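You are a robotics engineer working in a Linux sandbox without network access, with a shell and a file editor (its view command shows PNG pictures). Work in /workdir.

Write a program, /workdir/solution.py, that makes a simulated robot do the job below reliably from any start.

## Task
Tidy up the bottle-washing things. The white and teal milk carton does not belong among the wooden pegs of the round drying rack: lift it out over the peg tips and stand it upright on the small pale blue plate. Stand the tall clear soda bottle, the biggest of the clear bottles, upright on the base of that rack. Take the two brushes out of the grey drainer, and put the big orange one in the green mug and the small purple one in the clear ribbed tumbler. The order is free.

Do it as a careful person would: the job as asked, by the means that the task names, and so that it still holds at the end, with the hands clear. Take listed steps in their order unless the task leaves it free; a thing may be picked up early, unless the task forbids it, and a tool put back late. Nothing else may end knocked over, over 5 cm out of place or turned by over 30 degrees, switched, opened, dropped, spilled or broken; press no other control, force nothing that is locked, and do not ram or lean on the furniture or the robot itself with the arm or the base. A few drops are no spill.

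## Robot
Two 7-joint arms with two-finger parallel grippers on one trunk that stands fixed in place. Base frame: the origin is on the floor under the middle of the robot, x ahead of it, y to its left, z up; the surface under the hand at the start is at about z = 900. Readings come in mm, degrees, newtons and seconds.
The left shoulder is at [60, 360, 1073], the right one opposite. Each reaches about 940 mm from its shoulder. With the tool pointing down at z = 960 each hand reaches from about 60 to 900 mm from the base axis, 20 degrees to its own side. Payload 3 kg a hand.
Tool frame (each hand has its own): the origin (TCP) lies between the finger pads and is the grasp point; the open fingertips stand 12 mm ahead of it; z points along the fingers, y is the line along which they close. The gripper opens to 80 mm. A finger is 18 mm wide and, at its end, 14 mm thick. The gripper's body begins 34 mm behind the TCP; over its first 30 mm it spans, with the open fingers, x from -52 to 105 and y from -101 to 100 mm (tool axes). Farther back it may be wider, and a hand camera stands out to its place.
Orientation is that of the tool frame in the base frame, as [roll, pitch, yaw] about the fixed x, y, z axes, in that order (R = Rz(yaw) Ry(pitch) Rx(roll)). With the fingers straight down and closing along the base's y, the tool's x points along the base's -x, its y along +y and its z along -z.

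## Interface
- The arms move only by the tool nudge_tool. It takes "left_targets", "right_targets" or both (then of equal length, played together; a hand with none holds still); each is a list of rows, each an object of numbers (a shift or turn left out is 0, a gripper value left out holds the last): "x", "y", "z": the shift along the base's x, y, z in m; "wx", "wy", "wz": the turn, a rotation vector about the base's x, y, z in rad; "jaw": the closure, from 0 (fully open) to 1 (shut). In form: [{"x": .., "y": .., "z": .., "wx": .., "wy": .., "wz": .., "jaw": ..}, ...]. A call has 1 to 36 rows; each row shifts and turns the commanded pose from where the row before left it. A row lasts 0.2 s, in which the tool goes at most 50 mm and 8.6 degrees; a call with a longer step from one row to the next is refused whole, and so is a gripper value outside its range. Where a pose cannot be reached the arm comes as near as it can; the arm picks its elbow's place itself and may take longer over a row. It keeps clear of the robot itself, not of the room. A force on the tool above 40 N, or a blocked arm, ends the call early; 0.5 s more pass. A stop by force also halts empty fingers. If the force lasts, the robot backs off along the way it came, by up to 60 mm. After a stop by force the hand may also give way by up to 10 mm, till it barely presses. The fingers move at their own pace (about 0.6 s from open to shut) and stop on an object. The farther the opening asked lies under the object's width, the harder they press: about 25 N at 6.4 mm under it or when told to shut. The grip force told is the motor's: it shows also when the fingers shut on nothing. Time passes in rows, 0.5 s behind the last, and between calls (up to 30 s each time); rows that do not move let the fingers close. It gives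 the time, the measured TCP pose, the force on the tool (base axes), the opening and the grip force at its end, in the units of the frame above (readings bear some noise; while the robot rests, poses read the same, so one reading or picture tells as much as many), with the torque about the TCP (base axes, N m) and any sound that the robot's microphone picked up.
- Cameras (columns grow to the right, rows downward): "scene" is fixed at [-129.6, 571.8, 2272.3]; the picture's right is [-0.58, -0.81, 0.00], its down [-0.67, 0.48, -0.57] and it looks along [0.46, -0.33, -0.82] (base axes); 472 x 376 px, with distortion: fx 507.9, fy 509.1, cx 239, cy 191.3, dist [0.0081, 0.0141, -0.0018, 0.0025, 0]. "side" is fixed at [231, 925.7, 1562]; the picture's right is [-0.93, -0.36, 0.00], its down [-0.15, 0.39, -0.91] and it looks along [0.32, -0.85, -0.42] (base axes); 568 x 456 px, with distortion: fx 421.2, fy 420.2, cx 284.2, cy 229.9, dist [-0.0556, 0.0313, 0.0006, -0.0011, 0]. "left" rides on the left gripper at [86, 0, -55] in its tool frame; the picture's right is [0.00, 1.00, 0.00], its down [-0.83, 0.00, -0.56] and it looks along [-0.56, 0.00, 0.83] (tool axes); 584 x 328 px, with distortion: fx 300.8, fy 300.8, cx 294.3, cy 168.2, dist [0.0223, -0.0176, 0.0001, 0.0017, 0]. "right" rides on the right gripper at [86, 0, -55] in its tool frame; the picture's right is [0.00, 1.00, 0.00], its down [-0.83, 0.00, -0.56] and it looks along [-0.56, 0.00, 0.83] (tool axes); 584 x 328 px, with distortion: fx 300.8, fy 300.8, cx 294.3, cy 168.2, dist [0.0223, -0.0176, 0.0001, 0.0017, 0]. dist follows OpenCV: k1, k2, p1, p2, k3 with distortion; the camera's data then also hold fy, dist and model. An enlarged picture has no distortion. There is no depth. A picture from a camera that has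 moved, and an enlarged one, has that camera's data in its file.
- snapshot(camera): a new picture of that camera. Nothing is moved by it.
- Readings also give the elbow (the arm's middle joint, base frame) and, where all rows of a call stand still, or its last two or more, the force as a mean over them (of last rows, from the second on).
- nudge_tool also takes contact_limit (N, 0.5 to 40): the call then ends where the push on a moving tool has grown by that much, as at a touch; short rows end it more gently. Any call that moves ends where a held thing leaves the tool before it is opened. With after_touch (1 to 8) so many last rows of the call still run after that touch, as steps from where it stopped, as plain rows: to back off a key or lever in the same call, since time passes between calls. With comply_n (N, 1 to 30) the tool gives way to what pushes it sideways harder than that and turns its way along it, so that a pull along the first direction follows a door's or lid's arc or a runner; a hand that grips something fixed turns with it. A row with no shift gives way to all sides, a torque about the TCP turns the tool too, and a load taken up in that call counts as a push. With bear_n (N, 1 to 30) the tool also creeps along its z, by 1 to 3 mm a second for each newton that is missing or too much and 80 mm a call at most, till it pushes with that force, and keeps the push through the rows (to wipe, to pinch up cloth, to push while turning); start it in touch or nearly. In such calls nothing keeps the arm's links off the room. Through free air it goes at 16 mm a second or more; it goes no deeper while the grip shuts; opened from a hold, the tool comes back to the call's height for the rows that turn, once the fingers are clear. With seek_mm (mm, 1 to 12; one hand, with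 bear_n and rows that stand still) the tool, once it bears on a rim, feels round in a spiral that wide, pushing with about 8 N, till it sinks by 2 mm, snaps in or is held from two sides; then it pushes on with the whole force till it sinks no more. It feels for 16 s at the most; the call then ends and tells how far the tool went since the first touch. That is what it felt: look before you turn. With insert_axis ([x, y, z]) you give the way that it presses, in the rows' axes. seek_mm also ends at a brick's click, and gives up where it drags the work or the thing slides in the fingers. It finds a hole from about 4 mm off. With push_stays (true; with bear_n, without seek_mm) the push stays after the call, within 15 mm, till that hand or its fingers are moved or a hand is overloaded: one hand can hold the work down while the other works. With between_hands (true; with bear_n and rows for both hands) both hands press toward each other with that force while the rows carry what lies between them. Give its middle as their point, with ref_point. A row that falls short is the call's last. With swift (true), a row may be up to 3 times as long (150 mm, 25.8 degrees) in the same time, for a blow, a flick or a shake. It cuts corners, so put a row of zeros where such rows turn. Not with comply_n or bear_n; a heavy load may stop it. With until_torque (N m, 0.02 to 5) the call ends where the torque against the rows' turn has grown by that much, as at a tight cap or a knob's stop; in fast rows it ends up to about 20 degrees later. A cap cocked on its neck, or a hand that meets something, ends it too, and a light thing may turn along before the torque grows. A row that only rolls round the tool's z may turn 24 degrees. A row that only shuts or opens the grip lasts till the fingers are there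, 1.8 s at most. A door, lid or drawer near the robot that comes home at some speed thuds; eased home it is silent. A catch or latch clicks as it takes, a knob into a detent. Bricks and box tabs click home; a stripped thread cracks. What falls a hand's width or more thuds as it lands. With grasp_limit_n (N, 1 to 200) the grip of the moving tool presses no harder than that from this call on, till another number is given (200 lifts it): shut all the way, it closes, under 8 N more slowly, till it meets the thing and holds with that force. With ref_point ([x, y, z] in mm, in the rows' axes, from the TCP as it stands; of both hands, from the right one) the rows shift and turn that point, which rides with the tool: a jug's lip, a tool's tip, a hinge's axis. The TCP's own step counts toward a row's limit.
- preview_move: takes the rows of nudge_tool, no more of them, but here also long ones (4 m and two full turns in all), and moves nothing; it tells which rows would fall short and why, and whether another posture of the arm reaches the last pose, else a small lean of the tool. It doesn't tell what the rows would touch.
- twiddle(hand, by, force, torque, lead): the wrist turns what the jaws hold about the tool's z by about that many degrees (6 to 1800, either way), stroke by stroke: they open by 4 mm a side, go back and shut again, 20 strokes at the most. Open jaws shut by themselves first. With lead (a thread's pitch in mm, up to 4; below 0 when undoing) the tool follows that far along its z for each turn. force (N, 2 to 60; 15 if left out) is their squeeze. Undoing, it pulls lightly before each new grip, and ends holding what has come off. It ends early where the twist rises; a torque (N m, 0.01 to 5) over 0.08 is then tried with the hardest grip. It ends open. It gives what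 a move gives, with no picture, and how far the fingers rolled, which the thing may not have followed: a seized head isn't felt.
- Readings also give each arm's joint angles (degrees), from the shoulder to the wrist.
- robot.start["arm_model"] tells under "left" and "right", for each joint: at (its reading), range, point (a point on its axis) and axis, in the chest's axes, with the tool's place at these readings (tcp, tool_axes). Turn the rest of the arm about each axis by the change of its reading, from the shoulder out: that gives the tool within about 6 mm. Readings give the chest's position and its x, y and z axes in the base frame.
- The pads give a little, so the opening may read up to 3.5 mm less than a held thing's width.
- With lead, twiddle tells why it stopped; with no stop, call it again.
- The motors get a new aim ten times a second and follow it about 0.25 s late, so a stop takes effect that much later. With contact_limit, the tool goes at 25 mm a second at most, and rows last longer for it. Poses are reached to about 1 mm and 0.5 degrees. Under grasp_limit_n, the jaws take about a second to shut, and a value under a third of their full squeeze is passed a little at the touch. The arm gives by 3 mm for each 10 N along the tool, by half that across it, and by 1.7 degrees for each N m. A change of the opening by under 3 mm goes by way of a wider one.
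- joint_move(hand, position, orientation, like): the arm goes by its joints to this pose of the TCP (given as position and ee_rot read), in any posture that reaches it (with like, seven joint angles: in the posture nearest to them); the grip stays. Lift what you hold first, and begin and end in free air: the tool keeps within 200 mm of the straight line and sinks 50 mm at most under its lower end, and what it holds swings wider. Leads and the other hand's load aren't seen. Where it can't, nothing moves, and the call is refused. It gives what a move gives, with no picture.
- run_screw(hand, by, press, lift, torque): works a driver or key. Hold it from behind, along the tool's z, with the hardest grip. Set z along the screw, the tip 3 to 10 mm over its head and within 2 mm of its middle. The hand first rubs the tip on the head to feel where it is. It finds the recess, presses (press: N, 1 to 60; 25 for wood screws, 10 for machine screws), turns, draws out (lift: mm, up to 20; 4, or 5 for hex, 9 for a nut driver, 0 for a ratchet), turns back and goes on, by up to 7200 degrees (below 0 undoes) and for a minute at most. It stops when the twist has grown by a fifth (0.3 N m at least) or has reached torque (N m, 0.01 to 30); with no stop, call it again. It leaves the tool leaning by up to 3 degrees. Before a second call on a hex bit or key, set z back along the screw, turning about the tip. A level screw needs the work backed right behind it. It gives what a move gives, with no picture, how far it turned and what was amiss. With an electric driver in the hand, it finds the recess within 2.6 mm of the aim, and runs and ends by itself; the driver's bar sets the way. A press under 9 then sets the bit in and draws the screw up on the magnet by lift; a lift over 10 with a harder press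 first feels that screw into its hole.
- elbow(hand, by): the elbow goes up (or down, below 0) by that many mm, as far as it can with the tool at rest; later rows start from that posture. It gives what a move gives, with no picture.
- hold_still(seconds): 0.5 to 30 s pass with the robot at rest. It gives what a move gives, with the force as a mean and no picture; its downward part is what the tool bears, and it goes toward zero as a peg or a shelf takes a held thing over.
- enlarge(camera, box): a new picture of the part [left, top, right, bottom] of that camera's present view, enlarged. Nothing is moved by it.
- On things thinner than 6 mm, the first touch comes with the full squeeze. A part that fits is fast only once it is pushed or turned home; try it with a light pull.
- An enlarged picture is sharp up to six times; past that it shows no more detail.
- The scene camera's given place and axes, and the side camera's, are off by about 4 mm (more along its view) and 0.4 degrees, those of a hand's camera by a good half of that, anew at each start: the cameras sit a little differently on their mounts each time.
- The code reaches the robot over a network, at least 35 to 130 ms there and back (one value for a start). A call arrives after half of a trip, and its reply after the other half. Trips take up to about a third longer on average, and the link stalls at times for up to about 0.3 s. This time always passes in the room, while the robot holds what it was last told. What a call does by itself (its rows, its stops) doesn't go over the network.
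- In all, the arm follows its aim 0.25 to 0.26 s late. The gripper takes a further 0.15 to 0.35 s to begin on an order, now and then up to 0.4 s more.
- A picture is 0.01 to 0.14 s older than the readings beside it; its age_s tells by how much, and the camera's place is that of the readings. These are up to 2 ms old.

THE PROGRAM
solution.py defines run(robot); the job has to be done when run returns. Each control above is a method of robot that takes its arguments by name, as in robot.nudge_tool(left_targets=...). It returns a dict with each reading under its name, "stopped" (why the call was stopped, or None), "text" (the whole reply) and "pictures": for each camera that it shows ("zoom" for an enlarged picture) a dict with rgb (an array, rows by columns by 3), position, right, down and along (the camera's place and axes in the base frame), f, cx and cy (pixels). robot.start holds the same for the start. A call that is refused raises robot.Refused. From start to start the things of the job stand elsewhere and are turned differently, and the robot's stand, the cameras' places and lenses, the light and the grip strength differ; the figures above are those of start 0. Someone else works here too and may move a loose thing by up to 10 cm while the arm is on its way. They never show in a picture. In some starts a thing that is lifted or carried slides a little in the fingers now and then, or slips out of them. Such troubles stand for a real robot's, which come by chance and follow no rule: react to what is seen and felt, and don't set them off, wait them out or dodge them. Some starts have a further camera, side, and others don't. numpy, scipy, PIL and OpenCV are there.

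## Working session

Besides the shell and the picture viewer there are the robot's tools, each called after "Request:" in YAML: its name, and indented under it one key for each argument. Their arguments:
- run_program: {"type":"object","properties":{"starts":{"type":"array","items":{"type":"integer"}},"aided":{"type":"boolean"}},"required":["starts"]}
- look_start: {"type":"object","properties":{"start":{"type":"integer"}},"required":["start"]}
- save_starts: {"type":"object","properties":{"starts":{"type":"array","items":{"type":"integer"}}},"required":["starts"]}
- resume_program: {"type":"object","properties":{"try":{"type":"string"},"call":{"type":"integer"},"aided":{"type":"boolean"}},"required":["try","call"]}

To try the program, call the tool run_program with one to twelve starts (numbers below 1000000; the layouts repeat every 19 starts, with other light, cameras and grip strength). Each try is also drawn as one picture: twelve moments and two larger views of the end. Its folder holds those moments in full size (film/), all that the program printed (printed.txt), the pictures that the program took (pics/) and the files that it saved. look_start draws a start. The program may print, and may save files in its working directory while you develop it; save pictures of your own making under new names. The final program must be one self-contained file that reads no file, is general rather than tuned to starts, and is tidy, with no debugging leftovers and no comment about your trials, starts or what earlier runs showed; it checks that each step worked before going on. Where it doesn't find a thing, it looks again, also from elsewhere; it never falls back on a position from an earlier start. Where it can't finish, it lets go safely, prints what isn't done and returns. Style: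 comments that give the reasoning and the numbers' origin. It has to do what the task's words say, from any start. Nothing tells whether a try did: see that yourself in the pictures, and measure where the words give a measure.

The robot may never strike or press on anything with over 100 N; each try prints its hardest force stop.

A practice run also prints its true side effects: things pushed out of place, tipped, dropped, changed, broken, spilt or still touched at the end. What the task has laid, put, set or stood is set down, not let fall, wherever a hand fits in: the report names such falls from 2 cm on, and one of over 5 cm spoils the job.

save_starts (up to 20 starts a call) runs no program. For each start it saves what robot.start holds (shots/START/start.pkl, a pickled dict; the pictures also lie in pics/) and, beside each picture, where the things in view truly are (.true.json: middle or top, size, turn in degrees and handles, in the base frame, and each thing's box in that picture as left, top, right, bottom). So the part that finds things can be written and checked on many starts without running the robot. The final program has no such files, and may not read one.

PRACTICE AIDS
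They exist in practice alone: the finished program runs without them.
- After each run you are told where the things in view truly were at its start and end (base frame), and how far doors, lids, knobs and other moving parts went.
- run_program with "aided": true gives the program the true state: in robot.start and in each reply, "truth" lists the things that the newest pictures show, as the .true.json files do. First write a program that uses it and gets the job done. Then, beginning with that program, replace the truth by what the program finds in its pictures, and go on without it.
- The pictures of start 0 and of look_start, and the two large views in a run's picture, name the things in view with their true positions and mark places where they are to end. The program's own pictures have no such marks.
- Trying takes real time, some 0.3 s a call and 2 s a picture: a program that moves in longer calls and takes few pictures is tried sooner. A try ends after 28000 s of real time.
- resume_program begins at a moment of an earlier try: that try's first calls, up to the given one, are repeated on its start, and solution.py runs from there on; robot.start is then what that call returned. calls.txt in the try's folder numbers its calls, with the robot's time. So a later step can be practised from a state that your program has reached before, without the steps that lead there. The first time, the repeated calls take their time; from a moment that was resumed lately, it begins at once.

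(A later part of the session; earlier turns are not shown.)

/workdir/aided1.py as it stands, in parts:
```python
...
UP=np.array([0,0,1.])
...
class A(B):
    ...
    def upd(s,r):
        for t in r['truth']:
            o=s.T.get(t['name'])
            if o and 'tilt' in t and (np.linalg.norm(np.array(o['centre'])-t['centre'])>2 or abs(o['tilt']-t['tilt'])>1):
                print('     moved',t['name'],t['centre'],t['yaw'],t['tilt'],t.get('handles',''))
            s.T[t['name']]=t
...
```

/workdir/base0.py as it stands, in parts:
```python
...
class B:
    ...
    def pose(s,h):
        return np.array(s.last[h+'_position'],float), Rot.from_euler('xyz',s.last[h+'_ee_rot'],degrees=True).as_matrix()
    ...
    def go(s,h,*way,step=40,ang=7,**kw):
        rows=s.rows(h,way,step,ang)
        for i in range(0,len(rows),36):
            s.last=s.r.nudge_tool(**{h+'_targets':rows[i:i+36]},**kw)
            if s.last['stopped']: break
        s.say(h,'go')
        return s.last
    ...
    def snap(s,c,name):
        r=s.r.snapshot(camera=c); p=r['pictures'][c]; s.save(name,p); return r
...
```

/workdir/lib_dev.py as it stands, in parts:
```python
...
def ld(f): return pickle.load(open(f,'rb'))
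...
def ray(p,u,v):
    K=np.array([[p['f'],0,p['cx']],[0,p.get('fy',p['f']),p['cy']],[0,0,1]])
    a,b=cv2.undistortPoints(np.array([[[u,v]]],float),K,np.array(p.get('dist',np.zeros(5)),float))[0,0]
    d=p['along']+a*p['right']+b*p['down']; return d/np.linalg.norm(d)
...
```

View /workdir/v/m.png

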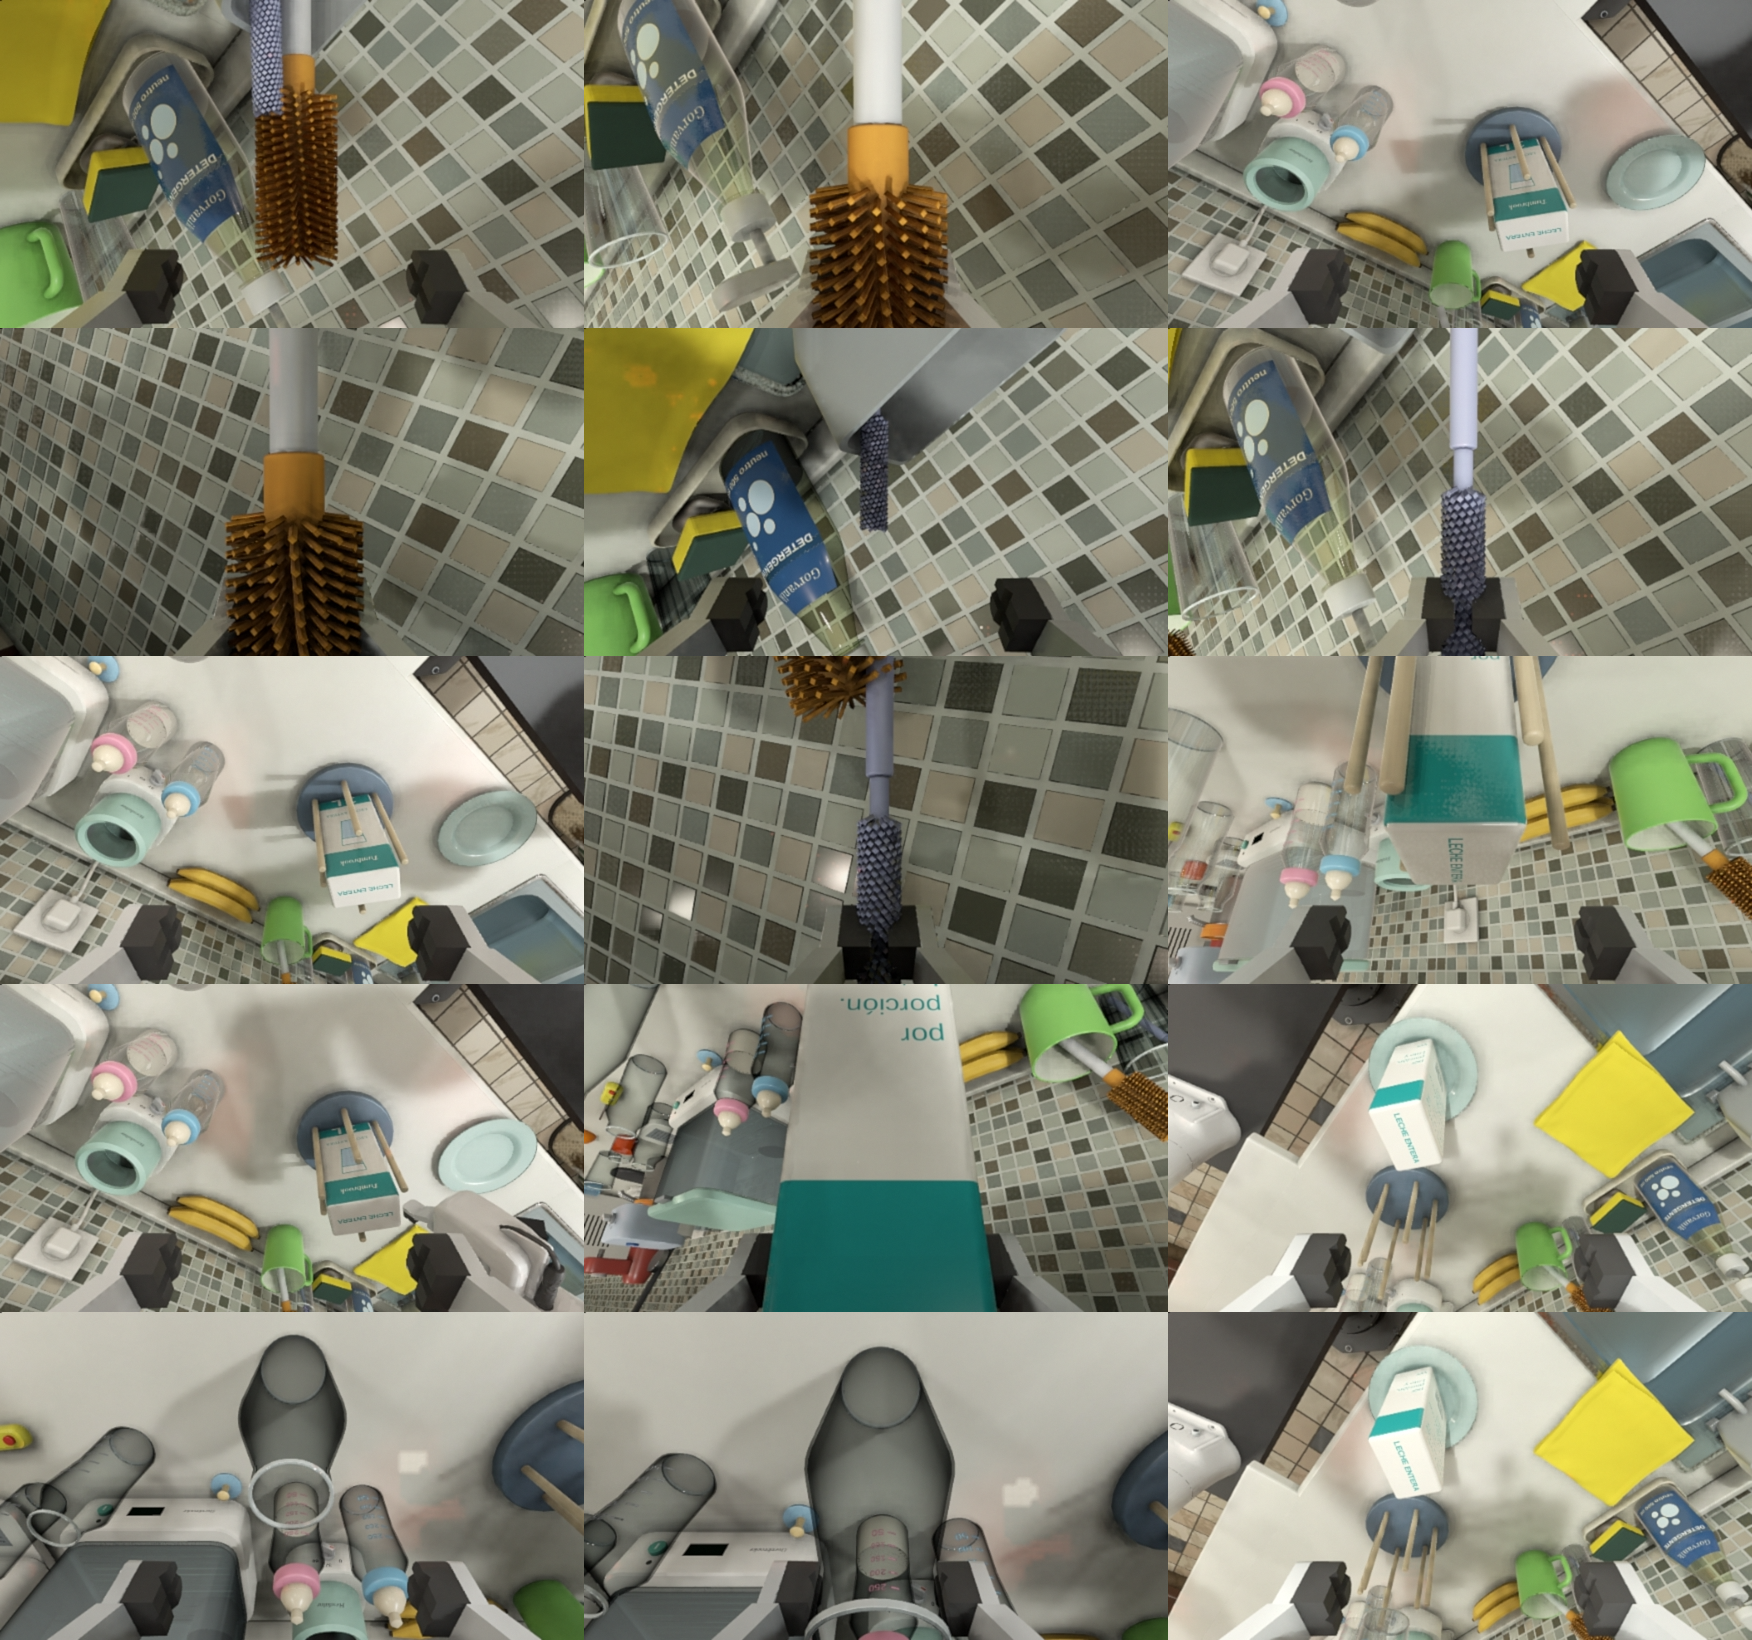

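Request:
run_program:
  starts: [1,2,3,4,5,6,7,8]
  aided: true

```text
start 1: the program ran to its end; ended at 104 s after 52 calls; force stops 0; side effects: none; picture: runs/005_start1/film.png
truly, at the start (base frame, mm): milk carton middle [500.0, -100.0, 1017.0], turned -37.0 degrees; dessert plate middle [414.0, 244.0, 909.0], turned -63.0 degrees; soda bottle middle [279.0, -314.0, 1012.0], turned 171.0 degrees; bottle drying rack middle [500.0, -100.0, 1000.0], turned -90.0 degrees; bottle brush middle [784.0, 425.0, 1020.0], turned -90.0 degrees; green plastic mug middle [792.0, 13.0, 959.0], turned 90.0 degrees; teat brush middle [764.0, 440.0, 990.0], turned -90.0 degrees; ribbed tumbler middle [683.0, 21.0, 968.0], turned 143.0 degrees
truly, at the end (base frame, mm): milk carton middle [413.0, 244.0, 1000.0], turned -37.0 degrees; dessert plate middle [414.0, 244.0, 909.0], turned -63.0 degrees; soda bottle middle [502.0, -101.0, 1034.0], turned 172.0 degrees; bottle drying rack middle [500.0, -101.0, 1000.0], turned -90.0 degrees; bottle brush middle [791.0, 26.0, 1014.0], turned -106.0 degrees; green plastic mug middle [792.0, 12.0, 959.0], turned 90.0 degrees; teat brush middle [680.0, 33.0, 987.0], turned -105.0 degrees; ribbed tumbler middle [683.0, 21.0, 968.0], turned 143.0 degrees; blue baby bottle teat middle [580.0, -345.0, 1061.0], turned -90.0 degrees; blue baby bottle middle [580.0, -345.0, 975.0], turned -90.0 degrees; pink baby bottle teat middle [575.0, -435.0, 1061.0], turned -90.0 degrees
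truly, parts that move: dish soap bottle pump slides from 0 (shut) to 14 (open) mm: -0 at the start, -0 to -0 on the way, -0 at the end; bottle warmer dial turns from 0 (shut) to 110 (open) degrees: 0 at the start, 0 to 0 on the way, 0 at the end

start 2: the program ran to its end; ended at 101 s after 52 calls; force stops 0; side effects: none; picture: runs/005_start2/film.png
truly, at the start (base frame, mm): milk carton middle [600.0, -150.0, 1017.0], turned -37.0 degrees; dessert plate middle [463.0, 118.0, 909.0], turned -157.0 degrees; soda bottle middle [501.0, -377.0, 1012.0], turned -73.0 degrees; bottle drying rack middle [600.0, -150.0, 1000.0], turned -90.0 degrees; bottle brush middle [884.0, 375.0, 1020.0], turned -90.0 degrees; green plastic mug middle [892.0, -38.0, 959.0], turned 90.0 degrees; teat brush middle [864.0, 390.0, 990.0], turned -90.0 degrees; ribbed tumbler middle [758.0, -82.0, 968.0], turned 77.0 degrees; dish soap bottle pump middle [917.0, 228.0, 1164.0], slid to -0.0 (shut 0.0, open 14.0)
truly, at the end (base frame, mm): milk carton middle [465.0, 117.0, 1002.0], turned -37.0 degrees; dessert plate middle [463.0, 118.0, 909.0], turned -156.0 degrees; soda bottle middle [599.0, -153.0, 1034.0], turned -73.0 degrees; bottle drying rack middle [600.0, -151.0, 1000.0], turned -90.0 degrees; bottle brush middle [888.0, -24.0, 1014.0], turned -105.0 degrees; green plastic mug middle [892.0, -38.0, 959.0], turned 90.0 degrees; teat brush middle [761.0, -70.0, 987.0], turned -95.0 degrees; ribbed tumbler middle [758.0, -82.0, 968.0], turned 77.0 degrees; blue baby bottle teat middle [680.0, -395.0, 1061.0], turned -90.0 degrees; blue baby bottle middle [680.0, -395.0, 975.0], turned -90.0 degrees; pink baby bottle teat middle [675.0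, -485.0, 1061.0], turned -90.0 degrees
truly, parts that move: dish soap bottle pump slides from 0 (shut) to 14 (open) mm: -0 at the start, -0 to -0 on the way, -0 at the end; kitchen tap spout turns from 0 (shut) to 75 (open) degrees: 0 at the start, 0 to 0 on the way, 0 at the end; kitchen tap lever turns from 0 (shut) to 28 (open) degrees: -0 at the start, -0 to -0 on the way, -0 at the end; bottle warmer dial turns from 0 (shut) to 110 (open) degrees: 0 at the start, 0 to 0 on the way, 0 at the end; steam steriliser lid turns from 0 (shut) to 88 (open) degrees: -0 at the start, -0 to -0 on the way, -0 at the end

start 3: the program ran to its end; ended at 104 s after 52 calls; force stops 1, the hardest at 42 N; side effects: ribbed tumbler tipped; soda bottle tipped; ribbed tumbler was pushed out of place; soda bottle was dropped, not set down; picture: runs/005_start3/film.png
truly, at the start (base frame, mm): milk carton middle [550.0, -150.0, 1017.0], turned -37.0 degrees; dessert plate middle [442.0, 139.0, 909.0], turned 63.0 degrees; soda bottle middle [350.0, -515.0, 1012.0], turned -63.0 degrees; bottle drying rack middle [550.0, -150.0, 1000.0], turned -90.0 degrees; bottle brush middle [834.0, 375.0, 1020.0], turned -90.0 degrees; green plastic mug middle [842.0, -37.0, 959.0], turned 90.0 degrees; teat brush middle [814.0, 390.0, 990.0], turned -90.0 degrees; ribbed tumbler middle [743.0, 38.0, 968.0], turned 91.0 degrees; blue baby bottle teat middle [630.0, -395.0, 1061.0], turned -90.0 degrees
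truly, at the end (base frame, mm): milk carton middle [442.0, 138.0, 1002.0], turned -37.0 degrees; dessert plate middle [442.0, 139.0, 909.0], turned 63.0 degrees; soda bottle middle [477.0, -553.0, 936.0], turned -97.0 degrees; bottle drying rack middle [548.0, -147.0, 1000.0], turned -92.0 degrees; bottle brush middle [840.0, -24.0, 1014.0], turned -105.0 degrees; green plastic mug middle [842.0, -37.0, 959.0], turned 90.0 degrees; teat brush middle [773.0, 7.0, 905.0], turned 2.0 degrees; ribbed tumbler middle [638.0, 7.0, 929.0], turned 140.0 degrees; blue baby bottle teat middle [630.0, -395.0, 1061.0], turned -90.0 degrees; blue baby bottle middle [630.0, -395.0, 975.0], turned -90.0 degrees; pink baby bottle teat middle [635.0, -480.0, 1061.0], turned -98.0 degrees
truly, parts that move: dish soap bottle pump slides from 0 (shut) to 14 (open) mm: -0 at the start, -0 to -0 on the way, -0 at the end; kitchen tap lever turns from 0 (shut) to 28 (open) degrees: -0 at the start, -0 to -0 on the way, -0 at the end; bottle warmer dial turns from 0 (shut) to 110 (open) degrees: 0 at the start, 0 to 0 on the way, 0 at the end; steam steriliser lid turns from 0 (shut) to 88 (open) degrees: -0 at the start, -0 to -0 on the way, -0 at the end; steam steriliser start button slides from 0 (shut) to 3 (open) mm: -0 at the start, -0 to -0 on the way, -0 at the end

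start 4: the program ran to its end; ended at 100 s after 52 calls; force stops 0; side effects: none; picture: runs/005_start4/film.png
truly, at the start (base frame, mm): milk carton middle [500.0, -200.0, 1017.0], turned -37.0 degrees; dessert plate middle [414.0, 80.0, 909.0], turned 28.0 degrees; soda bottle middle [301.0, -349.0, 1012.0], turned -98.0 degrees; bottle drying rack middle [500.0, -200.0, 1000.0], turned -90.0 degrees; bottle brush middle [784.0, 325.0, 1020.0], turned -90.0 degrees; green plastic mug middle [792.0, -87.0, 959.0], turned 90.0 degrees; teat brush middle [764.0, 340.0, 990.0], turned -90.0 degrees; ribbed tumbler middle [608.0, -20.0, 968.0], turned 152.0 degrees; blue baby bottle teat middle [580.0, -445.0, 1061.0], turned -90.0 degrees; dish soap bottle pump middle [817.0, 178.0, 1164.0], slid to -0.0 (shut 0.0, open 14.0)
truly, at the end (base frame, mm): milk carton middle [406.0, 86.0, 1005.0], turned -37.0 degrees; dessert plate middle [414.0, 80.0, 909.0], turned 28.0 degrees; soda bottle middle [499.0, -195.0, 1034.0], turned -102.0 degrees; bottle drying rack middle [500.0, -195.0, 1000.0], turned -92.0 degrees; bottle brush middle [794.0, -74.0, 1014.0], turned -114.0 degrees; green plastic mug middle [792.0, -87.0, 959.0], turned 90.0 degrees; teat brush middle [608.0, -9.0, 987.0], turned -94.0 degrees; ribbed tumbler middle [608.0, -20.0, 968.0], turned 152.0 degrees; blue baby bottle teat middle [580.0, -445.0, 1061.0], turned -90.0 degrees; blue baby bottle middle [580.0, -445.0, 975.0], turned -90.0 degrees; pink baby bottle teat middle [575.0, -535.0, 1061.0], turned -90.0 degrees
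truly, parts that move: dish soap bottle pump slides from 0 (shut) to 14 (open) mm: -0 at the start, -0 to -0 on the way, -0 at the end; kitchen tap spout turns from 0 (shut) to 75 (open) degrees: 0 at the start, 0 to 0 on the way, 0 at the end; kitchen tap lever turns from 0 (shut) to 28 (open) degrees: -0 at the start, -0 to -0 on the way, -0 at the end; bottle warmer dial turns from 0 (shut) to 110 (open) degrees: 0 at the start, 0 to 0 on the way, 0 at the end

start 5: the program ran to its end; ended at 104 s after 52 calls; force stops 0; side effects: ribbed tumbler tipped; ribbed tumbler was pushed out of place; picture: runs/005_start5/film.png
truly, at the start (base frame, mm): milk carton middle [500.0, -200.0, 1017.0], turned -37.0 degrees; dessert plate middle [413.0, 119.0, 909.0], turned -111.0 degrees; soda bottle middle [424.0, -562.0, 1012.0], turned -42.0 degrees; bottle drying rack middle [500.0, -200.0, 1000.0], turned -90.0 degrees; bottle brush middle [784.0, 325.0, 1020.0], turned -90.0 degrees; green plastic mug middle [792.0, -87.0, 959.0], turned 90.0 degrees; teat brush middle [764.0, 340.0, 990.0], turned -90.0 degrees; ribbed tumbler middle [696.0, 43.0, 968.0], turned 29.0 degrees; dish soap bottle pump middle [817.0, 178.0, 1164.0], slid to -0.0 (shut 0.0, open 14.0); blue baby bottle teat middle [580.0, -445.0, 1061.0], turned -90.0 degrees
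truly, at the end (base frame, mm): milk carton middle [402.0, 128.0, 1005.0], turned -37.0 degrees; dessert plate middle [413.0, 119.0, 909.0], turned -111.0 degrees; soda bottle middle [499.0, -199.0, 1034.0], turned -36.0 degrees; bottle drying rack middle [499.0, -198.0, 1000.0], turned -91.0 degrees; bottle brush middle [792.0, -73.0, 1014.0], turned -109.0 degrees; green plastic mug middle [792.0, -87.0, 959.0], turned 90.0 degrees; teat brush middle [625.0, 46.0, 909.0], turned 179.0 degrees; ribbed tumbler middle [696.0, -38.0, 929.0], turned -5.0 degrees; blue baby bottle teat middle [580.0, -445.0, 1061.0], turned -90.0 degrees; blue baby bottle middle [580.0, -445.0, 975.0], turned -90.0 degrees; pink baby bottle teat middle [575.0, -535.0, 1061.0], turned -90.0 degrees
truly, parts that move: dish soap bottle pump slides from 0 (shut) to 14 (open) mm: -0 at the start, -0 to -0 on the way, -0 at the end; kitchen tap spout turns from 0 (shut) to 75 (open) degrees: 0 at the start, 0 to 0 on the way, 0 at the end; kitchen tap lever turns from 0 (shut) to 28 (open) degrees: -0 at the start, -0 to -0 on the way, -0 at the end; bottle warmer dial turns from 0 (shut) to 110 (open) degrees: 0 at the start, 0 to 0 on the way, 0 at the end; steam steriliser lid turns from 0 (shut) to 88 (open) degrees: -0 at the start, -0 to -0 on the way, -0 at the end

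start 6: the program ran to its end; ended at 104 s after 52 calls; force stops 0; side effects: none; picture: runs/005_start6/film.png
truly, at the start (base frame, mm): milk carton middle [550.0, -150.0, 1017.0], turned -37.0 degrees; dessert plate middle [420.0, 156.0, 909.0], turned 74.0 degrees; soda bottle middle [385.0, -477.0, 1012.0], turned -127.0 degrees; bottle drying rack middle [550.0, -150.0, 1000.0], turned -90.0 degrees; bottle brush middle [834.0, 375.0, 1020.0], turned -90.0 degrees; green plastic mug middle [842.0, -38.0, 959.0], turned 90.0 degrees; teat brush middle [814.0, 390.0, 990.0], turned -90.0 degrees; ribbed tumbler middle [776.0, 90.0, 968.0], turned -47.0 degrees; blue baby bottle teat middle [630.0, -395.0, 1061.0], turned -90.0 degrees
truly, at the end (base frame, mm): milk carton middle [415.0, 158.0, 1004.0], turned -37.0 degrees; dessert plate middle [420.0, 156.0, 909.0], turned 74.0 degrees; soda bottle middle [547.0, -146.0, 1034.0], turned -127.0 degrees; bottle drying rack middle [547.0, -147.0, 1000.0], turned -92.0 degrees; bottle brush middle [840.0, -24.0, 1014.0], turned -106.0 degrees; green plastic mug middle [842.0, -38.0, 959.0], turned 90.0 degrees; teat brush middle [776.0, 101.0, 986.0], turned -81.0 degrees; ribbed tumbler middle [776.0, 90.0, 968.0], turned -48.0 degrees; blue baby bottle teat middle [630.0, -395.0, 1061.0], turned -90.0 degrees; blue baby bottle middle [630.0, -395.0, 975.0], turned -90.0 degrees; pink baby bottle teat middle [625.0, -485.0, 1061.0], turned -90.0 degrees
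truly, parts that move: dish soap bottle pump slides from 0 (shut) to 14 (open) mm: -0 at the start, -0 to -0 on the way, -0 at the end; kitchen tap lever turns from 0 (shut) to 28 (open) degrees: -0 at the start, -0 to -0 on the way, -0 at the end; bottle warmer dial turns from 0 (shut) to 110 (open) degrees: 0 at the start, 0 to 0 on the way, 0 at the end; steam steriliser lid turns from 0 (shut) to 88 (open) degrees: -0 at the start, -0 to -0 on the way, -0 at the end; steam steriliser start button slides from 0 (shut) to 3 (open) mm: -0 at the start, -0 to -0 on the way, -0 at the end

start 7: the program ran to its end; ended at 103 s after 52 calls; force stops 0; side effects: none; picture: runs/005_start7/film.png
truly, at the start (base frame, mm): milk carton middle [550.0, -150.0, 1017.0], turned -37.0 degrees; dessert plate middle [479.0, 140.0, 909.0], turned -98.0 degrees; soda bottle middle [341.0, -397.0, 1012.0], turned 21.0 degrees; bottle drying rack middle [550.0, -150.0, 1000.0], turned -90.0 degrees; bottle brush middle [834.0, 375.0, 1020.0], turned -90.0 degrees; green plastic mug middle [842.0, -38.0, 959.0], turned 90.0 degrees; teat brush middle [814.0, 390.0, 990.0], turned -90.0 degrees; ribbed tumbler middle [890.0, 27.0, 968.0], turned -90.0 degrees; blue baby bottle teat middle [630.0, -395.0, 1061.0], turned -90.0 degrees; pink baby bottle teat middle [625.0, -485.0, 1061.0], turned -90.0 degrees
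truly, at the end (base frame, mm): milk carton middle [479.0, 143.0, 1004.0], turned -37.0 degrees; dessert plate middle [479.0, 140.0, 909.0], turned -98.0 degrees; soda bottle middle [548.0, -151.0, 1034.0], turned 21.0 degrees; bottle drying rack middle [546.0, -149.0, 1000.0], turned -92.0 degrees; bottle brush middle [869.0, -35.0, 1016.0], turned -114.0 degrees; green plastic mug middle [842.0, -38.0, 959.0], turned 90.0 degrees; teat brush middle [891.0, 39.0, 986.0], turned -84.0 degrees; ribbed tumbler middle [890.0, 27.0, 968.0], turned -90.0 degrees; blue baby bottle teat middle [630.0, -395.0, 1061.0], turned -90.0 degrees; blue baby bottle middle [630.0, -395.0, 975.0], turned -90.0 degrees; pink baby bottle teat middle [625.0, -485.0, 1061.0], turned -90.0 degrees
truly, parts that move: dish soap bottle pump slides from 0 (shut) to 14 (open) mm: -0 at the start, -0 to -0 on the way, -0 at the end; kitchen tap lever turns from 0 (shut) to 28 (open) degrees: -0 at the start, -0 to -0 on the way, -0 at the end; bottle warmer dial turns from 0 (shut) to 110 (open) degrees: 0 at the start, 0 to 0 on the way, 0 at the end

start 8: the program ran to its end; ended at 101 s after 52 calls; force stops 0; side effects: none; picture: runs/005_start8/film.png
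truly, at the start (base frame, mm): milk carton middle [550.0, -150.0, 1017.0], turned -37.0 degrees; dessert plate middle [402.0, 71.0, 909.0], turned -77.0 degrees; soda bottle middle [343.0, -473.0, 1012.0], turned 52.0 degrees; bottle drying rack middle [550.0, -150.0, 1000.0], turned -90.0 degrees; bottle brush middle [834.0, 375.0, 1020.0], turned -90.0 degrees; green plastic mug middle [842.0, -38.0, 959.0], turned 90.0 degrees; teat brush middle [814.0, 390.0, 990.0], turned -90.0 degrees; ribbed tumbler middle [890.0, 27.0, 968.0], turned -90.0 degrees; blue baby bottle teat middle [630.0, -395.0, 1061.0], turned -90.0 degrees
truly, at the end (base frame, mm): milk carton middle [404.0, 69.0, 1002.0], turned -37.0 degrees; dessert plate middle [402.0, 71.0, 909.0], turned -77.0 degrees; soda bottle middle [550.0, -149.0, 1034.0], turned 51.0 degrees; bottle drying rack middle [550.0, -149.0, 1000.0], turned -90.0 degrees; bottle brush middle [869.0, -35.0, 1016.0], turned -111.0 degrees; green plastic mug middle [842.0, -38.0, 959.0], turned 90.0 degrees; teat brush middle [890.0, 39.0, 987.0], turned -82.0 degrees; ribbed tumbler middle [890.0, 27.0, 968.0], turned -90.0 degrees; blue baby bottle teat middle [630.0, -395.0, 1061.0], turned -90.0 degrees; blue baby bottle middle [630.0, -395.0, 975.0], turned -90.0 degrees; pink baby bottle teat middle [625.0, -485.0, 1061.0], turned -90.0 degrees
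truly, parts that move: dish soap bottle pump slides from 0 (shut) to 14 (open) mm: -0 at the start, -0 to -0 on the way, -0 at the end; kitchen tap lever turns from 0 (shut) to 28 (open) degrees: -0 at the start, -0 to -0 on the way, -0 at the end; bottle warmer dial turns from 0 (shut) to 110 (open) degrees: 0 at the start, 0 to 0 on the way, 0 at the end; steam steriliser lid turns from 0 (shut) to 88 (open) degrees: -0 at the start, -0 to -0 on the way, -0 at the end; probe thermometer power button slides from 0 (shut) to 2 (open) mm: -0 at the start, -0 to -0 on the way, -0 at the end
```

```bash
cd /workdir; for d in $(ls -d runs/* | tail -8); do echo $d; grep -v "as much as was asked" $d/printed.txt | grep -v "None \[\]" | grep -v "moved" | grep -v '^ *$' | cut -c1-420; done
```

```text
runs/005_start1
== bottle brush
== teat brush
== carton
== bottle
runs/005_start2
== bottle brush
== teat brush
== carton
== bottle
runs/005_start3
== bottle brush
== teat brush
go l t 43.9 [724.8, -22.9, 1108.3] F [-0.3, 0.0, 0.0] T [0.03, -0.02, 0.07] w 5.4 37.1 q [ -3  30  43 107  25 -16 -30] stopped in row 9 (left hand): the force on the tool passed its limit at 42 N (the readings are from after the stop); the commanded pose is now the measured one []
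== carton
== bottle
go r t 89.5 [349.0, -514.7, 1334.8] F [0.1, 1.1, -0.4] T [-0.04, -0.01, 0.04] w 0.0 28.4 q [  3 -38 -17 112 -11 104 -14] stopped in row 12 (right hand): the held thing left the tool; the commanded pose is now the measured one []
runs/005_start4
== bottle brush
== teat brush
== carton
== bottle
runs/005_start5
== bottle brush
== teat brush
== carton
== bottle
runs/005_start6
== bottle brush
== teat brush
== carton
== bottle
runs/005_start7
== bottle brush
== teat brush
== carton
== bottle
runs/005_start8
== bottle brush
== teat brush
== carton
== bottle
```

```bash
cd /workdir; for s in 3 5; do echo START $s; sed 's/ T \[[^]]*\]//; s/None \[\]//; s/the force on the tool changed.*//; s/  */ /g' runs/005_start$s/printed.txt | awk '/== teat/{p=1} /== carton/{p=0} /== bottle$/{p=('$s'==3)} p' | cut -c1-150; done; cat runs/005_start3/calls.txt | sed -n 43,47p
```

```text
START 3
== teat brush
go l t 30.4 [763.2, 350.7, 1097.5] F [-0.6, 0.1, 0.6] w 79.6 0.1 q [-38 16 37 115 -39 8 -14] 
jaw l t 31.6 [764.4, 350.8, 1096.8] F [0.5, 0.1, -0.2] w 47.6 0.1 q [-37 16 37 114 -39 8 -14] 
go l t 33.2 [813.6, 349.3, 1048.3] F [0.5, 0.7, 0.5] w 47.6 0.1 q [-26 27 26 103 -48 8 -7] 
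jaw l t 34.8 [813.7, 349.5, 1047.6] F [-0.2, -0.2, 0.0] w 5.2 37.0 q [-26 27 26 103 -48 8 -7] 
go l t 37.1 [813.9, 349.8, 1173.4] F [0.0, 0.2, 0.0] w 5.2 37.2 q [-38 21 43 99 -33 22 -22] 
 moved teat brush [814.0, 391.0, 1116.0] -90.0 35 [[814.0, 386.0, 1123.0]]
go l t 40.1 [645.1, 23.8, 1201.2] F [-0.7, 0.8, -0.7] w 5.2 37.0 q [-22 4 61 116 68 -2 -58] 
 moved teat brush [645.0, 7.0, 1133.0] -91.0 14 [[645.0, 9.0, 1141.0]]
go l t 41.4 [721.1, -24.9, 1201.8] F [-0.2, 0.2, 0.7] w 5.2 36.9 q [ 10 18 25 102 28 -1 -23] 
 moved teat brush [720.0, -42.0, 1133.0] -91.0 14 [[720.0, -40.0, 1142.0]]
go l t 43.9 [724.8, -22.9, 1108.3] F [-0.3, 0.0, 0.0] w 5.4 37.1 q [ -3 30 43 107 25 -16 -30] stopped in row 9 (left hand): the force on the tool pass
 moved teat brush [736.0, -46.0, 1044.0] -89.0 22 [[735.0, -43.0, 1052.0]]
 moved ribbed tumbler [665.0, -15.0, 930.0] 140.0 87 
go l t 48.1 [721.8, -22.8, 1054.1] F [0.0, 0.4, 0.2] w 5.4 36.7 q [ -3 36 43 108 22 -21 -30] 
 moved teat brush [732.0, -45.0, 989.0] -89.0 21 [[730.0, -43.0, 997.0]]
 moved ribbed tumbler [638.0, 7.0, 929.0] 140.0 88 
jaw l t 49.6 [721.9, -23.9, 1054.9] F [-0.3, -0.3, 0.3] w 55.4 0.2 q [ -3 35 43 108 23 -20 -30] 
 moved teat brush [762.0, 7.0, 905.0] -178.0 90 [[761.0, 15.0, 905.0]]
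go l t 51.4 [579.8, 71.8, 1132.1] F [-0.4, 0.1, -0.2] w 55.4 0.0 q [-73 17 106 143 10 -21 -12] 
 moved teat brush [773.0, 7.0, 905.0] 2.0 90 [[773.0, 16.0, 905.0]]
jaw l t 52.5 [579.8, 72.2, 1132.1] F [-1.0, -0.2, -0.8] w 79.6 0.2 q [-74 17 106 143 10 -21 -12] 
== bottle
go r t 80.4 [349.2, -514.9, 1179.6] F [-0.2, -0.3, -0.1] w 79.7 0.2 q [ 1 -46 -21 140 -15 84 -11] 
go r t 81.4 [350.8, -514.9, 1150.0] F [-0.8, 0.5, 0.3] w 79.7 0.1 q [ 1 -46 -22 144 -15 79 -11] 
go r t 83.8 [351.2, -515.2, 1111.4] F [0.5, -0.1, -0.3] w 79.7 0.1 q [ 0 -45 -23 149 -17 74 -11] 
jaw r t 85.6 [351.2, -515.1, 1110.9] F [-1.4, -0.4, 0.6] w 39.4 36.5 q [ 0 -45 -23 149 -17 73 -11] 
go r t 89.5 [349.0, -514.7, 1334.8] F [0.1, 1.1, -0.4] w 0.0 28.4 q [ 3 -38 -17 112 -11 104 -14] stopped in row 12 (right hand): the held thing left t
 moved soda bottle [475.0, -559.0, 937.0] -92.0 89 
 moved pink baby bottle teat [635.0, -480.0, 1061.0] -98.0 0 
hold r t 91.1 [349.0, -514.7, 1334.8] F [-0.1, 0.7, 0.1] w 0.0 28.6 q [ 3 -38 -17 112 -11 104 -14] 
 moved soda bottle [477.0, -553.0, 936.0] -97.0 90 
go r t 95.0 [548.1, -148.3, 1336.0] F [-0.1, 0.7, 0.0] w 0.0 28.2 q [ 14 0 9 78 0 101 23] 
go r t 98.3 [547.6, -145.6, 1150.3] F [-0.3, 1.5, 1.0] w 0.0 28.8 q [ 13 -5 9 113 0 71 23] 
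 moved pink baby bottle [635.0, -480.0, 975.0] -98.0 0 
go r t 100.6 [547.9, -147.9, 1125.8] F [-0.3, -0.3, -0.3] w 0.0 28.9 q [ 13 -4 9 115 0 69 22] 
jaw r t 102.2 [547.8, -147.8, 1126.0] F [0.2, 0.8, 0.2] w 79.6 0.0 q [ 13 -4 9 115 0 69 22] 
go r t 103.6 [547.8, -146.8, 1283.2] F [-0.2, -0.8, 0.4] w 79.6 0.0 q [13 -3 9 91 0 92 23] 
 
START 5
== teat brush
go l t 33.0 [714.5, 299.8, 1096.7] F [0.2, -1.9, -0.2] w 80.2 0.1 q [-49 9 51 123 -50 8 0] 
jaw l t 34.2 [714.5, 300.2, 1096.5] F [0.0, 0.5, 0.3] w 47.7 0.1 q [-49 9 51 123 -49 8 0] 
go l t 35.8 [763.6, 298.9, 1047.8] F [-0.7, -1.1, 0.8] w 47.7 0.1 q [-35 22 38 111 -68 11 14] 
jaw l t 37.2 [763.7, 299.4, 1047.3] F [0.6, -0.2, -0.1] w 5.2 24.9 q [-35 22 38 111 -68 11 14] 
go l t 39.6 [764.0, 299.1, 1173.1] F [0.1, -0.2, 0.4] w 5.2 24.4 q [-51 15 59 109 -40 21 -11] 
 moved teat brush [764.0, 340.0, 1115.0] -91.0 35 [[764.0, 335.0, 1122.0]]
go l t 42.8 [619.2, 32.7, 1200.3] F [0.1, -0.1, -0.6] w 5.2 24.8 q [-13 -2 50 119 82 2 -68] 
 moved teat brush [618.0, 16.0, 1132.0] -93.0 13 [[619.0, 18.0, 1140.0]]
go l t 44.1 [695.6, -13.6, 1202.0] F [0.0, -0.9, -0.3] w 5.2 25.4 q [ 5 13 31 107 39 -2 -32] 
 moved teat brush [695.0, -30.0, 1134.0] -92.0 14 [[695.0, -28.0, 1142.0]]
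go l t 46.5 [695.6, -11.8, 1094.6] F [-0.7, 3.7, 25.3] w 5.6 24.8 q [-12 31 56 112 35 -20 -42] 
 moved teat brush [695.0, -28.0, 1041.0] -96.0 16 [[695.0, -25.0, 1049.0]]
go l t 47.5 [696.6, -11.8, 1093.3] F [-0.2, 0.3, 0.3] w 5.6 24.2 q [-11 31 54 112 35 -20 -42] stopped in row 2 (left hand): 
 moved teat brush [697.0, -25.0, 1042.0] -99.0 15 [[697.0, -23.0, 1050.0]]
jaw l t 49.1 [696.4, -13.0, 1093.9] F [-0.1, 0.3, -0.7] w 56.2 0.1 q [-11 30 54 112 35 -19 -42] 
 moved teat brush [697.0, -7.0, 1035.0] -103.0 29 [[697.0, -3.0, 1042.0]]
go l t 50.6 [557.1, 83.3, 1171.9] F [0.9, -0.7, -0.6] w 56.2 0.0 q [-92 21 131 143 38 -15 -37] 
 moved teat brush [625.0, 46.0, 909.0] 179.0 87 [[624.0, 54.0, 910.0]]
jaw l t 51.8 [557.1, 83.7, 1172.2] F [-0.1, 0.6, 0.0] w 80.0 0.0 q [-92 21 131 143 38 -15 -37] 
43 83.8 s nudge_tool
44 85.6 s nudge_tool
45 89.5 s nudge_tool
46 91.1 s hold_still
47 95.0 s nudge_tool
```

```bash
cd /workdir; for s in 3 5; do echo START $s; sed 's/ T \[[^]]*\]//; s/None \[\]//; s/the force on the tool changed.*//; s/  */ /g' runs/005_start$s/printed.txt | awk '/== bottle brush/{p=1} /== teat/{p=0} p' | cut -c1-150 | tail -n +9; done; grep -h "^jaw r\|^hold" runs/005*/printed.txt | sed 's/.*F/F/; s/q.*//'; ls runs/005_start3/film
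```

```text
START 3
 moved ribbed tumbler [713.0, -53.0, 932.0] 162.0 86 
 moved ribbed tumbler [718.0, -48.0, 930.0] 163.0 87 
go l t 18.1 [839.0, 1.3, 1235.3] F [0.3, 1.0, 1.3] w 18.1 36.8 q [ 25 34 3 71 55 8 -36] 
 moved bottle brush [839.0, -31.0, 1165.0] -83.0 25 [[839.0, -26.0, 1176.0]]
 moved ribbed tumbler [720.0, -48.0, 929.0] 165.0 88 
go l t 20.4 [840.8, 2.3, 1115.0] F [-0.5, 0.1, 0.3] w 18.1 37.2 q [ 11 43 27 70 77 -2 -73] 
 moved bottle brush [841.0, -30.0, 1045.0] -83.0 25 [[840.0, -25.0, 1056.0]]
go l t 23.0 [839.9, 1.3, 1090.5] F [0.1, 0.1, 0.3] w 18.1 37.1 q [ 7 47 34 68 84 -5 -85] stopped in row 9 (left hand): 
 moved bottle brush [840.0, -31.0, 1020.0] -84.0 25 [[839.0, -26.0, 1031.0]]
jaw l t 24.5 [840.0, 1.3, 1090.4] F [-1.0, 0.1, 0.5] w 79.6 0.0 q [ 7 47 34 68 84 -5 -85] 
 moved bottle brush [840.0, -24.0, 1014.0] -105.0 32 [[840.0, -17.0, 1024.0]]
go l t 26.3 [690.8, 92.5, 1156.8] F [0.4, -0.4, -0.5] w 79.6 0.0 q [ -11 8 40 108 125 7 -110] 
jaw l t 27.1 [690.9, 92.3, 1157.2] F [-0.2, -0.1, 0.4] w 79.6 0.0 q [ -11 8 40 108 125 7 -110] 
START 5
 moved ribbed tumbler [693.0, -37.0, 930.0] -4.0 88 
 moved ribbed tumbler [697.0, -38.0, 930.0] -5.0 88 
go l t 18.6 [794.6, -49.3, 1234.9] F [-1.2, 0.1, -0.9] w 18.2 25.2 q [ 30 30 3 76 63 7 -43] 
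 moved bottle brush [792.0, -82.0, 1165.0] -88.0 26 [[792.0, -77.0, 1176.0]]
 moved ribbed tumbler [695.0, -38.0, 929.0] -5.0 88 
go l t 20.9 [794.6, -48.2, 1114.0] F [-0.1, -0.2, 0.2] w 18.2 25.3 q [ 16 39 24 74 94 0 -86] 
 moved bottle brush [791.0, -81.0, 1044.0] -88.0 25 [[792.0, -75.0, 1055.0]]
go l t 23.8 [794.8, -47.4, 1090.2] F [-0.9, 0.1, 1.3] w 18.2 24.9 q [ 18 40 21 72 105 0 -97] stopped in row 9 (left hand): 
 moved bottle brush [792.0, -80.0, 1020.0] -88.0 25 [[792.0, -75.0, 1031.0]]
jaw l t 25.4 [793.9, -48.0, 1090.8] F [0.8, 0.2, 0.4] w 80.2 0.1 q [ 18 40 21 72 105 0 -97] 
 moved bottle brush [792.0, -73.0, 1014.0] -109.0 32 [[792.0, -67.0, 1024.0]]
go l t 27.9 [653.5, 53.9, 1156.5] F [0.6, 0.0, 0.3] w 80.2 0.1 q [ 11 4 19 113 124 11 -106] 
jaw l t 29.5 [653.0, 54.7, 1157.1] F [0.3, 0.2, -0.7] w 80.2 0.1 q [ 11 3 19 113 124 11 -106] 
F [0.0, 1.1, -9.8] T [0.11, 0.2, -0.01] w 60.0 39.9 
F [0.2, 0.2, 0.1] T [0.0, 0.0, -0.01] w 40.1 40.0 
F [-0.4, -0.3, -1.1] T [0.0, 0.0, 0.02] w 40.1 39.4 
F [0.3, 1.0, -0.4] T [0.02, -0.04, 0.02] w 79.6 0.1 
F [0.0, -0.4, -11.0] T [0.12, 0.17, -0.01] w 60.1 41.7 
F [-0.9, -0.7, -0.6] T [0.01, 0.0, -0.02] w 38.2 42.1 
F [-0.3, -0.1, -1.2] T [0.02, 0.0, -0.01] w 38.2 41.9 
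F [0.5, -0.6, -0.2] T [-0.01, -0.01, 0.03] w 79.6 0.1 
F [0.4, 0.4, -10.6] T [0.1, 0.11, 0.01] w 60.0 37.3 
F [-1.4, -0.4, 0.6] T [-0.03, -0.01, -0.01] w 39.4 36.5 
F [-0.1, 0.7, 0.1] T [0.04, -0.02, 0.02] w 0.0 28.6 
F [0.2, 0.8, 0.2] T [-0.01, -0.02, 0.03] w 79.6 0.0 
F [-0.6, 0.4, -10.8] T [0.12, 0.18, 0.04] w 60.0 25.1 
F [0.1, 0.8, 0.4] T [0.01, -0.02, 0.0] w 40.0 24.9 
F [1.1, 0.1, -2.2] T [0.02, -0.02, 0.04] w 40.0 25.1 
F [-0.7, -0.6, 0.3] T [0.0, 0.03, -0.02] w 80.1 0.1 
F [0.4, 1.0, -10.3] T [0.12, 0.16, -0.02] w 59.9 25.0 
F [0.4, 0.1, 0.0] T [0.02, 0.0, 0.01] w 39.5 22.5 
F [-0.4, -0.3, -0.3] T [-0.02, -0.01, -0.04] w 39.5 22.4 
F [-0.3, -1.1, 0.0] T [0.05, 0.01, 0.0] w 79.8 0.0 
F [1.1, -0.2, -10.2] T [0.1, 0.15, 0.05] w 59.9 23.2 
F [0.8, 0.4, 1.2] T [-0.01, 0.01, 0.0] w 40.6 21.0 
F [0.9, 0.5, 0.0] T [-0.03, 0.0, 0.02] w 40.6 21.1 
F [0.6, -0.3, 0.8] T [-0.01, -0.01, -0.01] w 79.7 0.0 
F [0.1, 0.1, -10.2] T [0.12, 0.16, -0.01] w 60.0 24.4 
F [-0.1, -0.2, -0.5] T [0.0, 0.02, -0.01] w 39.6 24.7 
F [0.6, -1.8, -0.8] T [0.02, 0.0, 0.04] w 39.6 24.9 
F [0.0, 0.3, -0.7] T [0.01, 0.0, 0.01] w 79.8 0.0 
F [0.2, 0.0, -11.0] T [0.14, 0.17, -0.02] w 60.2 39.6 
F [0.5, 0.2, 0.4] T [0.03, 0.01, -0.05] w 40.7 39.4 
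F [0.0, -0.5, -1.0] T [0.01, 0.0, -0.02] w 40.7 39.6 
F [-1.0, -0.2, 0.3] T [0.01, 0.0, 0.02] w 79.6 0.0 
00_0s.png
01_14s.png
02_20s.png
03_32s.png
04_37s.png
05_50s.png
06_57s.png
07_71s.png
08_78s.png
09_90s.png
10_95s.png
11_104s.png
```

View /workdir/runs/005_start3/film.png

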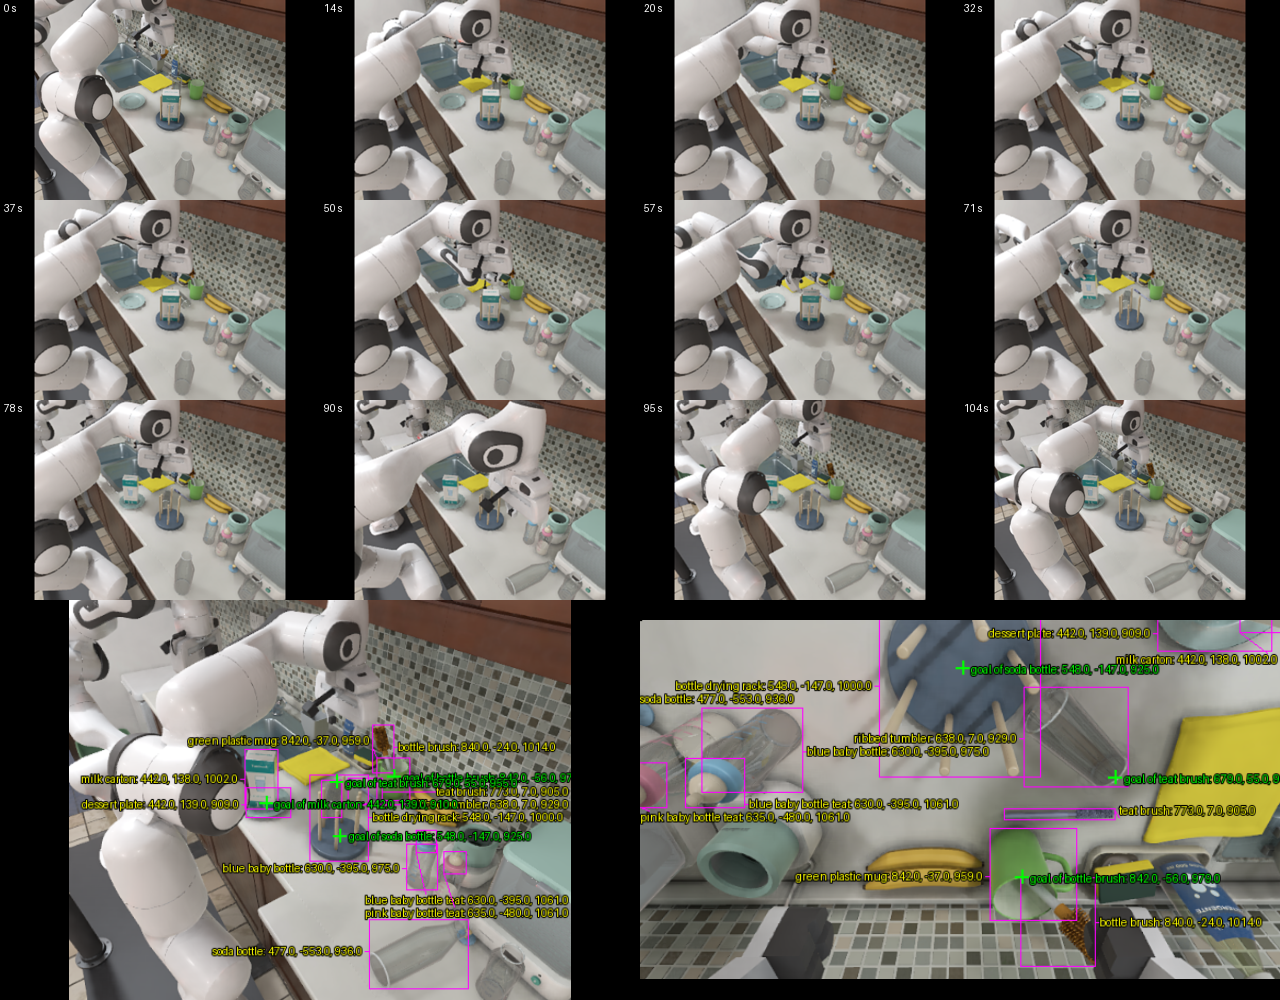

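```bash
cd /workdir; sed '/^def run/,$d' aided1.py > aidedlib.py; cat base0.py aidedlib.py - > solution.py <<'E'
def run(robot):
    b=A(robot); b.upd(b.snap('right','x'))
    p,R=b.pose('right')
    for k in range(1,10):
        b.go('right',(p+UP*25*k,R),step=13)
        print(b.c('soda bottle')-b.pose('right')[0])
        if b.last['stopped']: print(b.last['text'][-400:],[k for k in b.last]); break
    for k in range(4):
        b.go('right',(p+UP*225+[0,25*(k+1),0],R),step=13)
        print(b.c('soda bottle')-b.pose('right')[0])
        if b.last['stopped']: print(b.last['text'][-400:],[k for k in b.last]); break
    print(' '*3000)
E
python3 - <<'E'
from lib_dev import *
c=ld('runs/002_start0/c.pkl')
# bottle profile from the silhouette
C=np.array([404,-438.]); 
for (ul,vl),(ur,vr) in [((1397,372),(1501,378)),((1408,195),(1523,198)),((1447,96),(1508,99)),((1448,70),(1510,73))]:
    n=np.r_[C-c['position'][:2],0]; n/=np.linalg.norm(n)
    P=[]
    for u,v in((ul,vl),(ur,vr)):
        d=ray(c,u-1168,v); P.append(c['position']+d*((np.r_[C,0]-c['position'])@n)/(d@n))
    print(np.linalg.norm(P[0]-P[1]),(P[0]+P[1])/2)
E
```

```text
72.04413431354037 [ 396.00539155 -439.014202    900.67634939]
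76.44835959201659 [ 397.48198195 -438.82688064 1036.24592717]
39.71788770042475 [ 396.22221167 -438.98669603 1107.23117729]
40.15418610541015 [ 397.00277128 -438.88767366 1125.29555371]
```

Request:
resume_program:
  try: "005_start3"
  call: 44
  aided: true

```text
start 3: the program ran to its end; ended at 98 s after 13 calls; force stops 1, the hardest at 42 N; side effects: ribbed tumbler tipped; soda bottle tipped; ribbed tumbler was pushed out of place; picture: runs/006_start3/film.png
truly, at the start (base frame, mm): milk carton middle [550.0, -150.0, 1017.0], turned -37.0 degrees; dessert plate middle [442.0, 139.0, 909.0], turned 63.0 degrees; soda bottle middle [350.0, -515.0, 1012.0], turned -63.0 degrees; bottle drying rack middle [550.0, -150.0, 1000.0], turned -90.0 degrees; bottle brush middle [834.0, 375.0, 1020.0], turned -90.0 degrees; green plastic mug middle [842.0, -37.0, 959.0], turned 90.0 degrees; teat brush middle [814.0, 390.0, 990.0], turned -90.0 degrees; ribbed tumbler middle [743.0, 38.0, 968.0], turned 91.0 degrees; blue baby bottle teat middle [630.0, -395.0, 1061.0], turned -90.0 degrees
truly, at the end (base frame, mm): milk carton middle [442.0, 138.0, 1002.0], turned -37.0 degrees; dessert plate middle [442.0, 139.0, 909.0], turned 63.0 degrees; soda bottle middle [334.0, -31.0, 36.0], turned 179.0 degrees; bottle drying rack middle [548.0, -147.0, 1000.0], turned -92.0 degrees; bottle brush middle [840.0, -24.0, 1014.0], turned -105.0 degrees; green plastic mug middle [842.0, -37.0, 959.0], turned 90.0 degrees; teat brush middle [773.0, 7.0, 905.0], turned 2.0 degrees; ribbed tumbler middle [638.0, 7.0, 929.0], turned 140.0 degrees; blue baby bottle teat middle [630.0, -395.0, 1061.0], turned -90.0 degrees; pink baby bottle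 teat middle [625.0, -485.0, 1061.0], turned -90.0 degrees
truly, parts that move: dish soap bottle pump slides from 0 (shut) to 14 (open) mm: -0 at the start, -0 to -0 on the way, -0 at the end; kitchen tap lever turns from 0 (shut) to 28 (open) degrees: -0 at the start, -0 to -0 on the way, -0 at the end; bottle warmer dial turns from 0 (shut) to 110 (open) degrees: 0 at the start, 0 to 0 on the way, 0 at the end; steam steriliser lid turns from 0 (shut) to 88 (open) degrees: -0 at the start, -0 to -0 on the way, -0 at the end; steam steriliser start button slides from 0 (shut) to 3 (open) mm: -0 at the start, -0 to -0 on the way, -0 at the end
```

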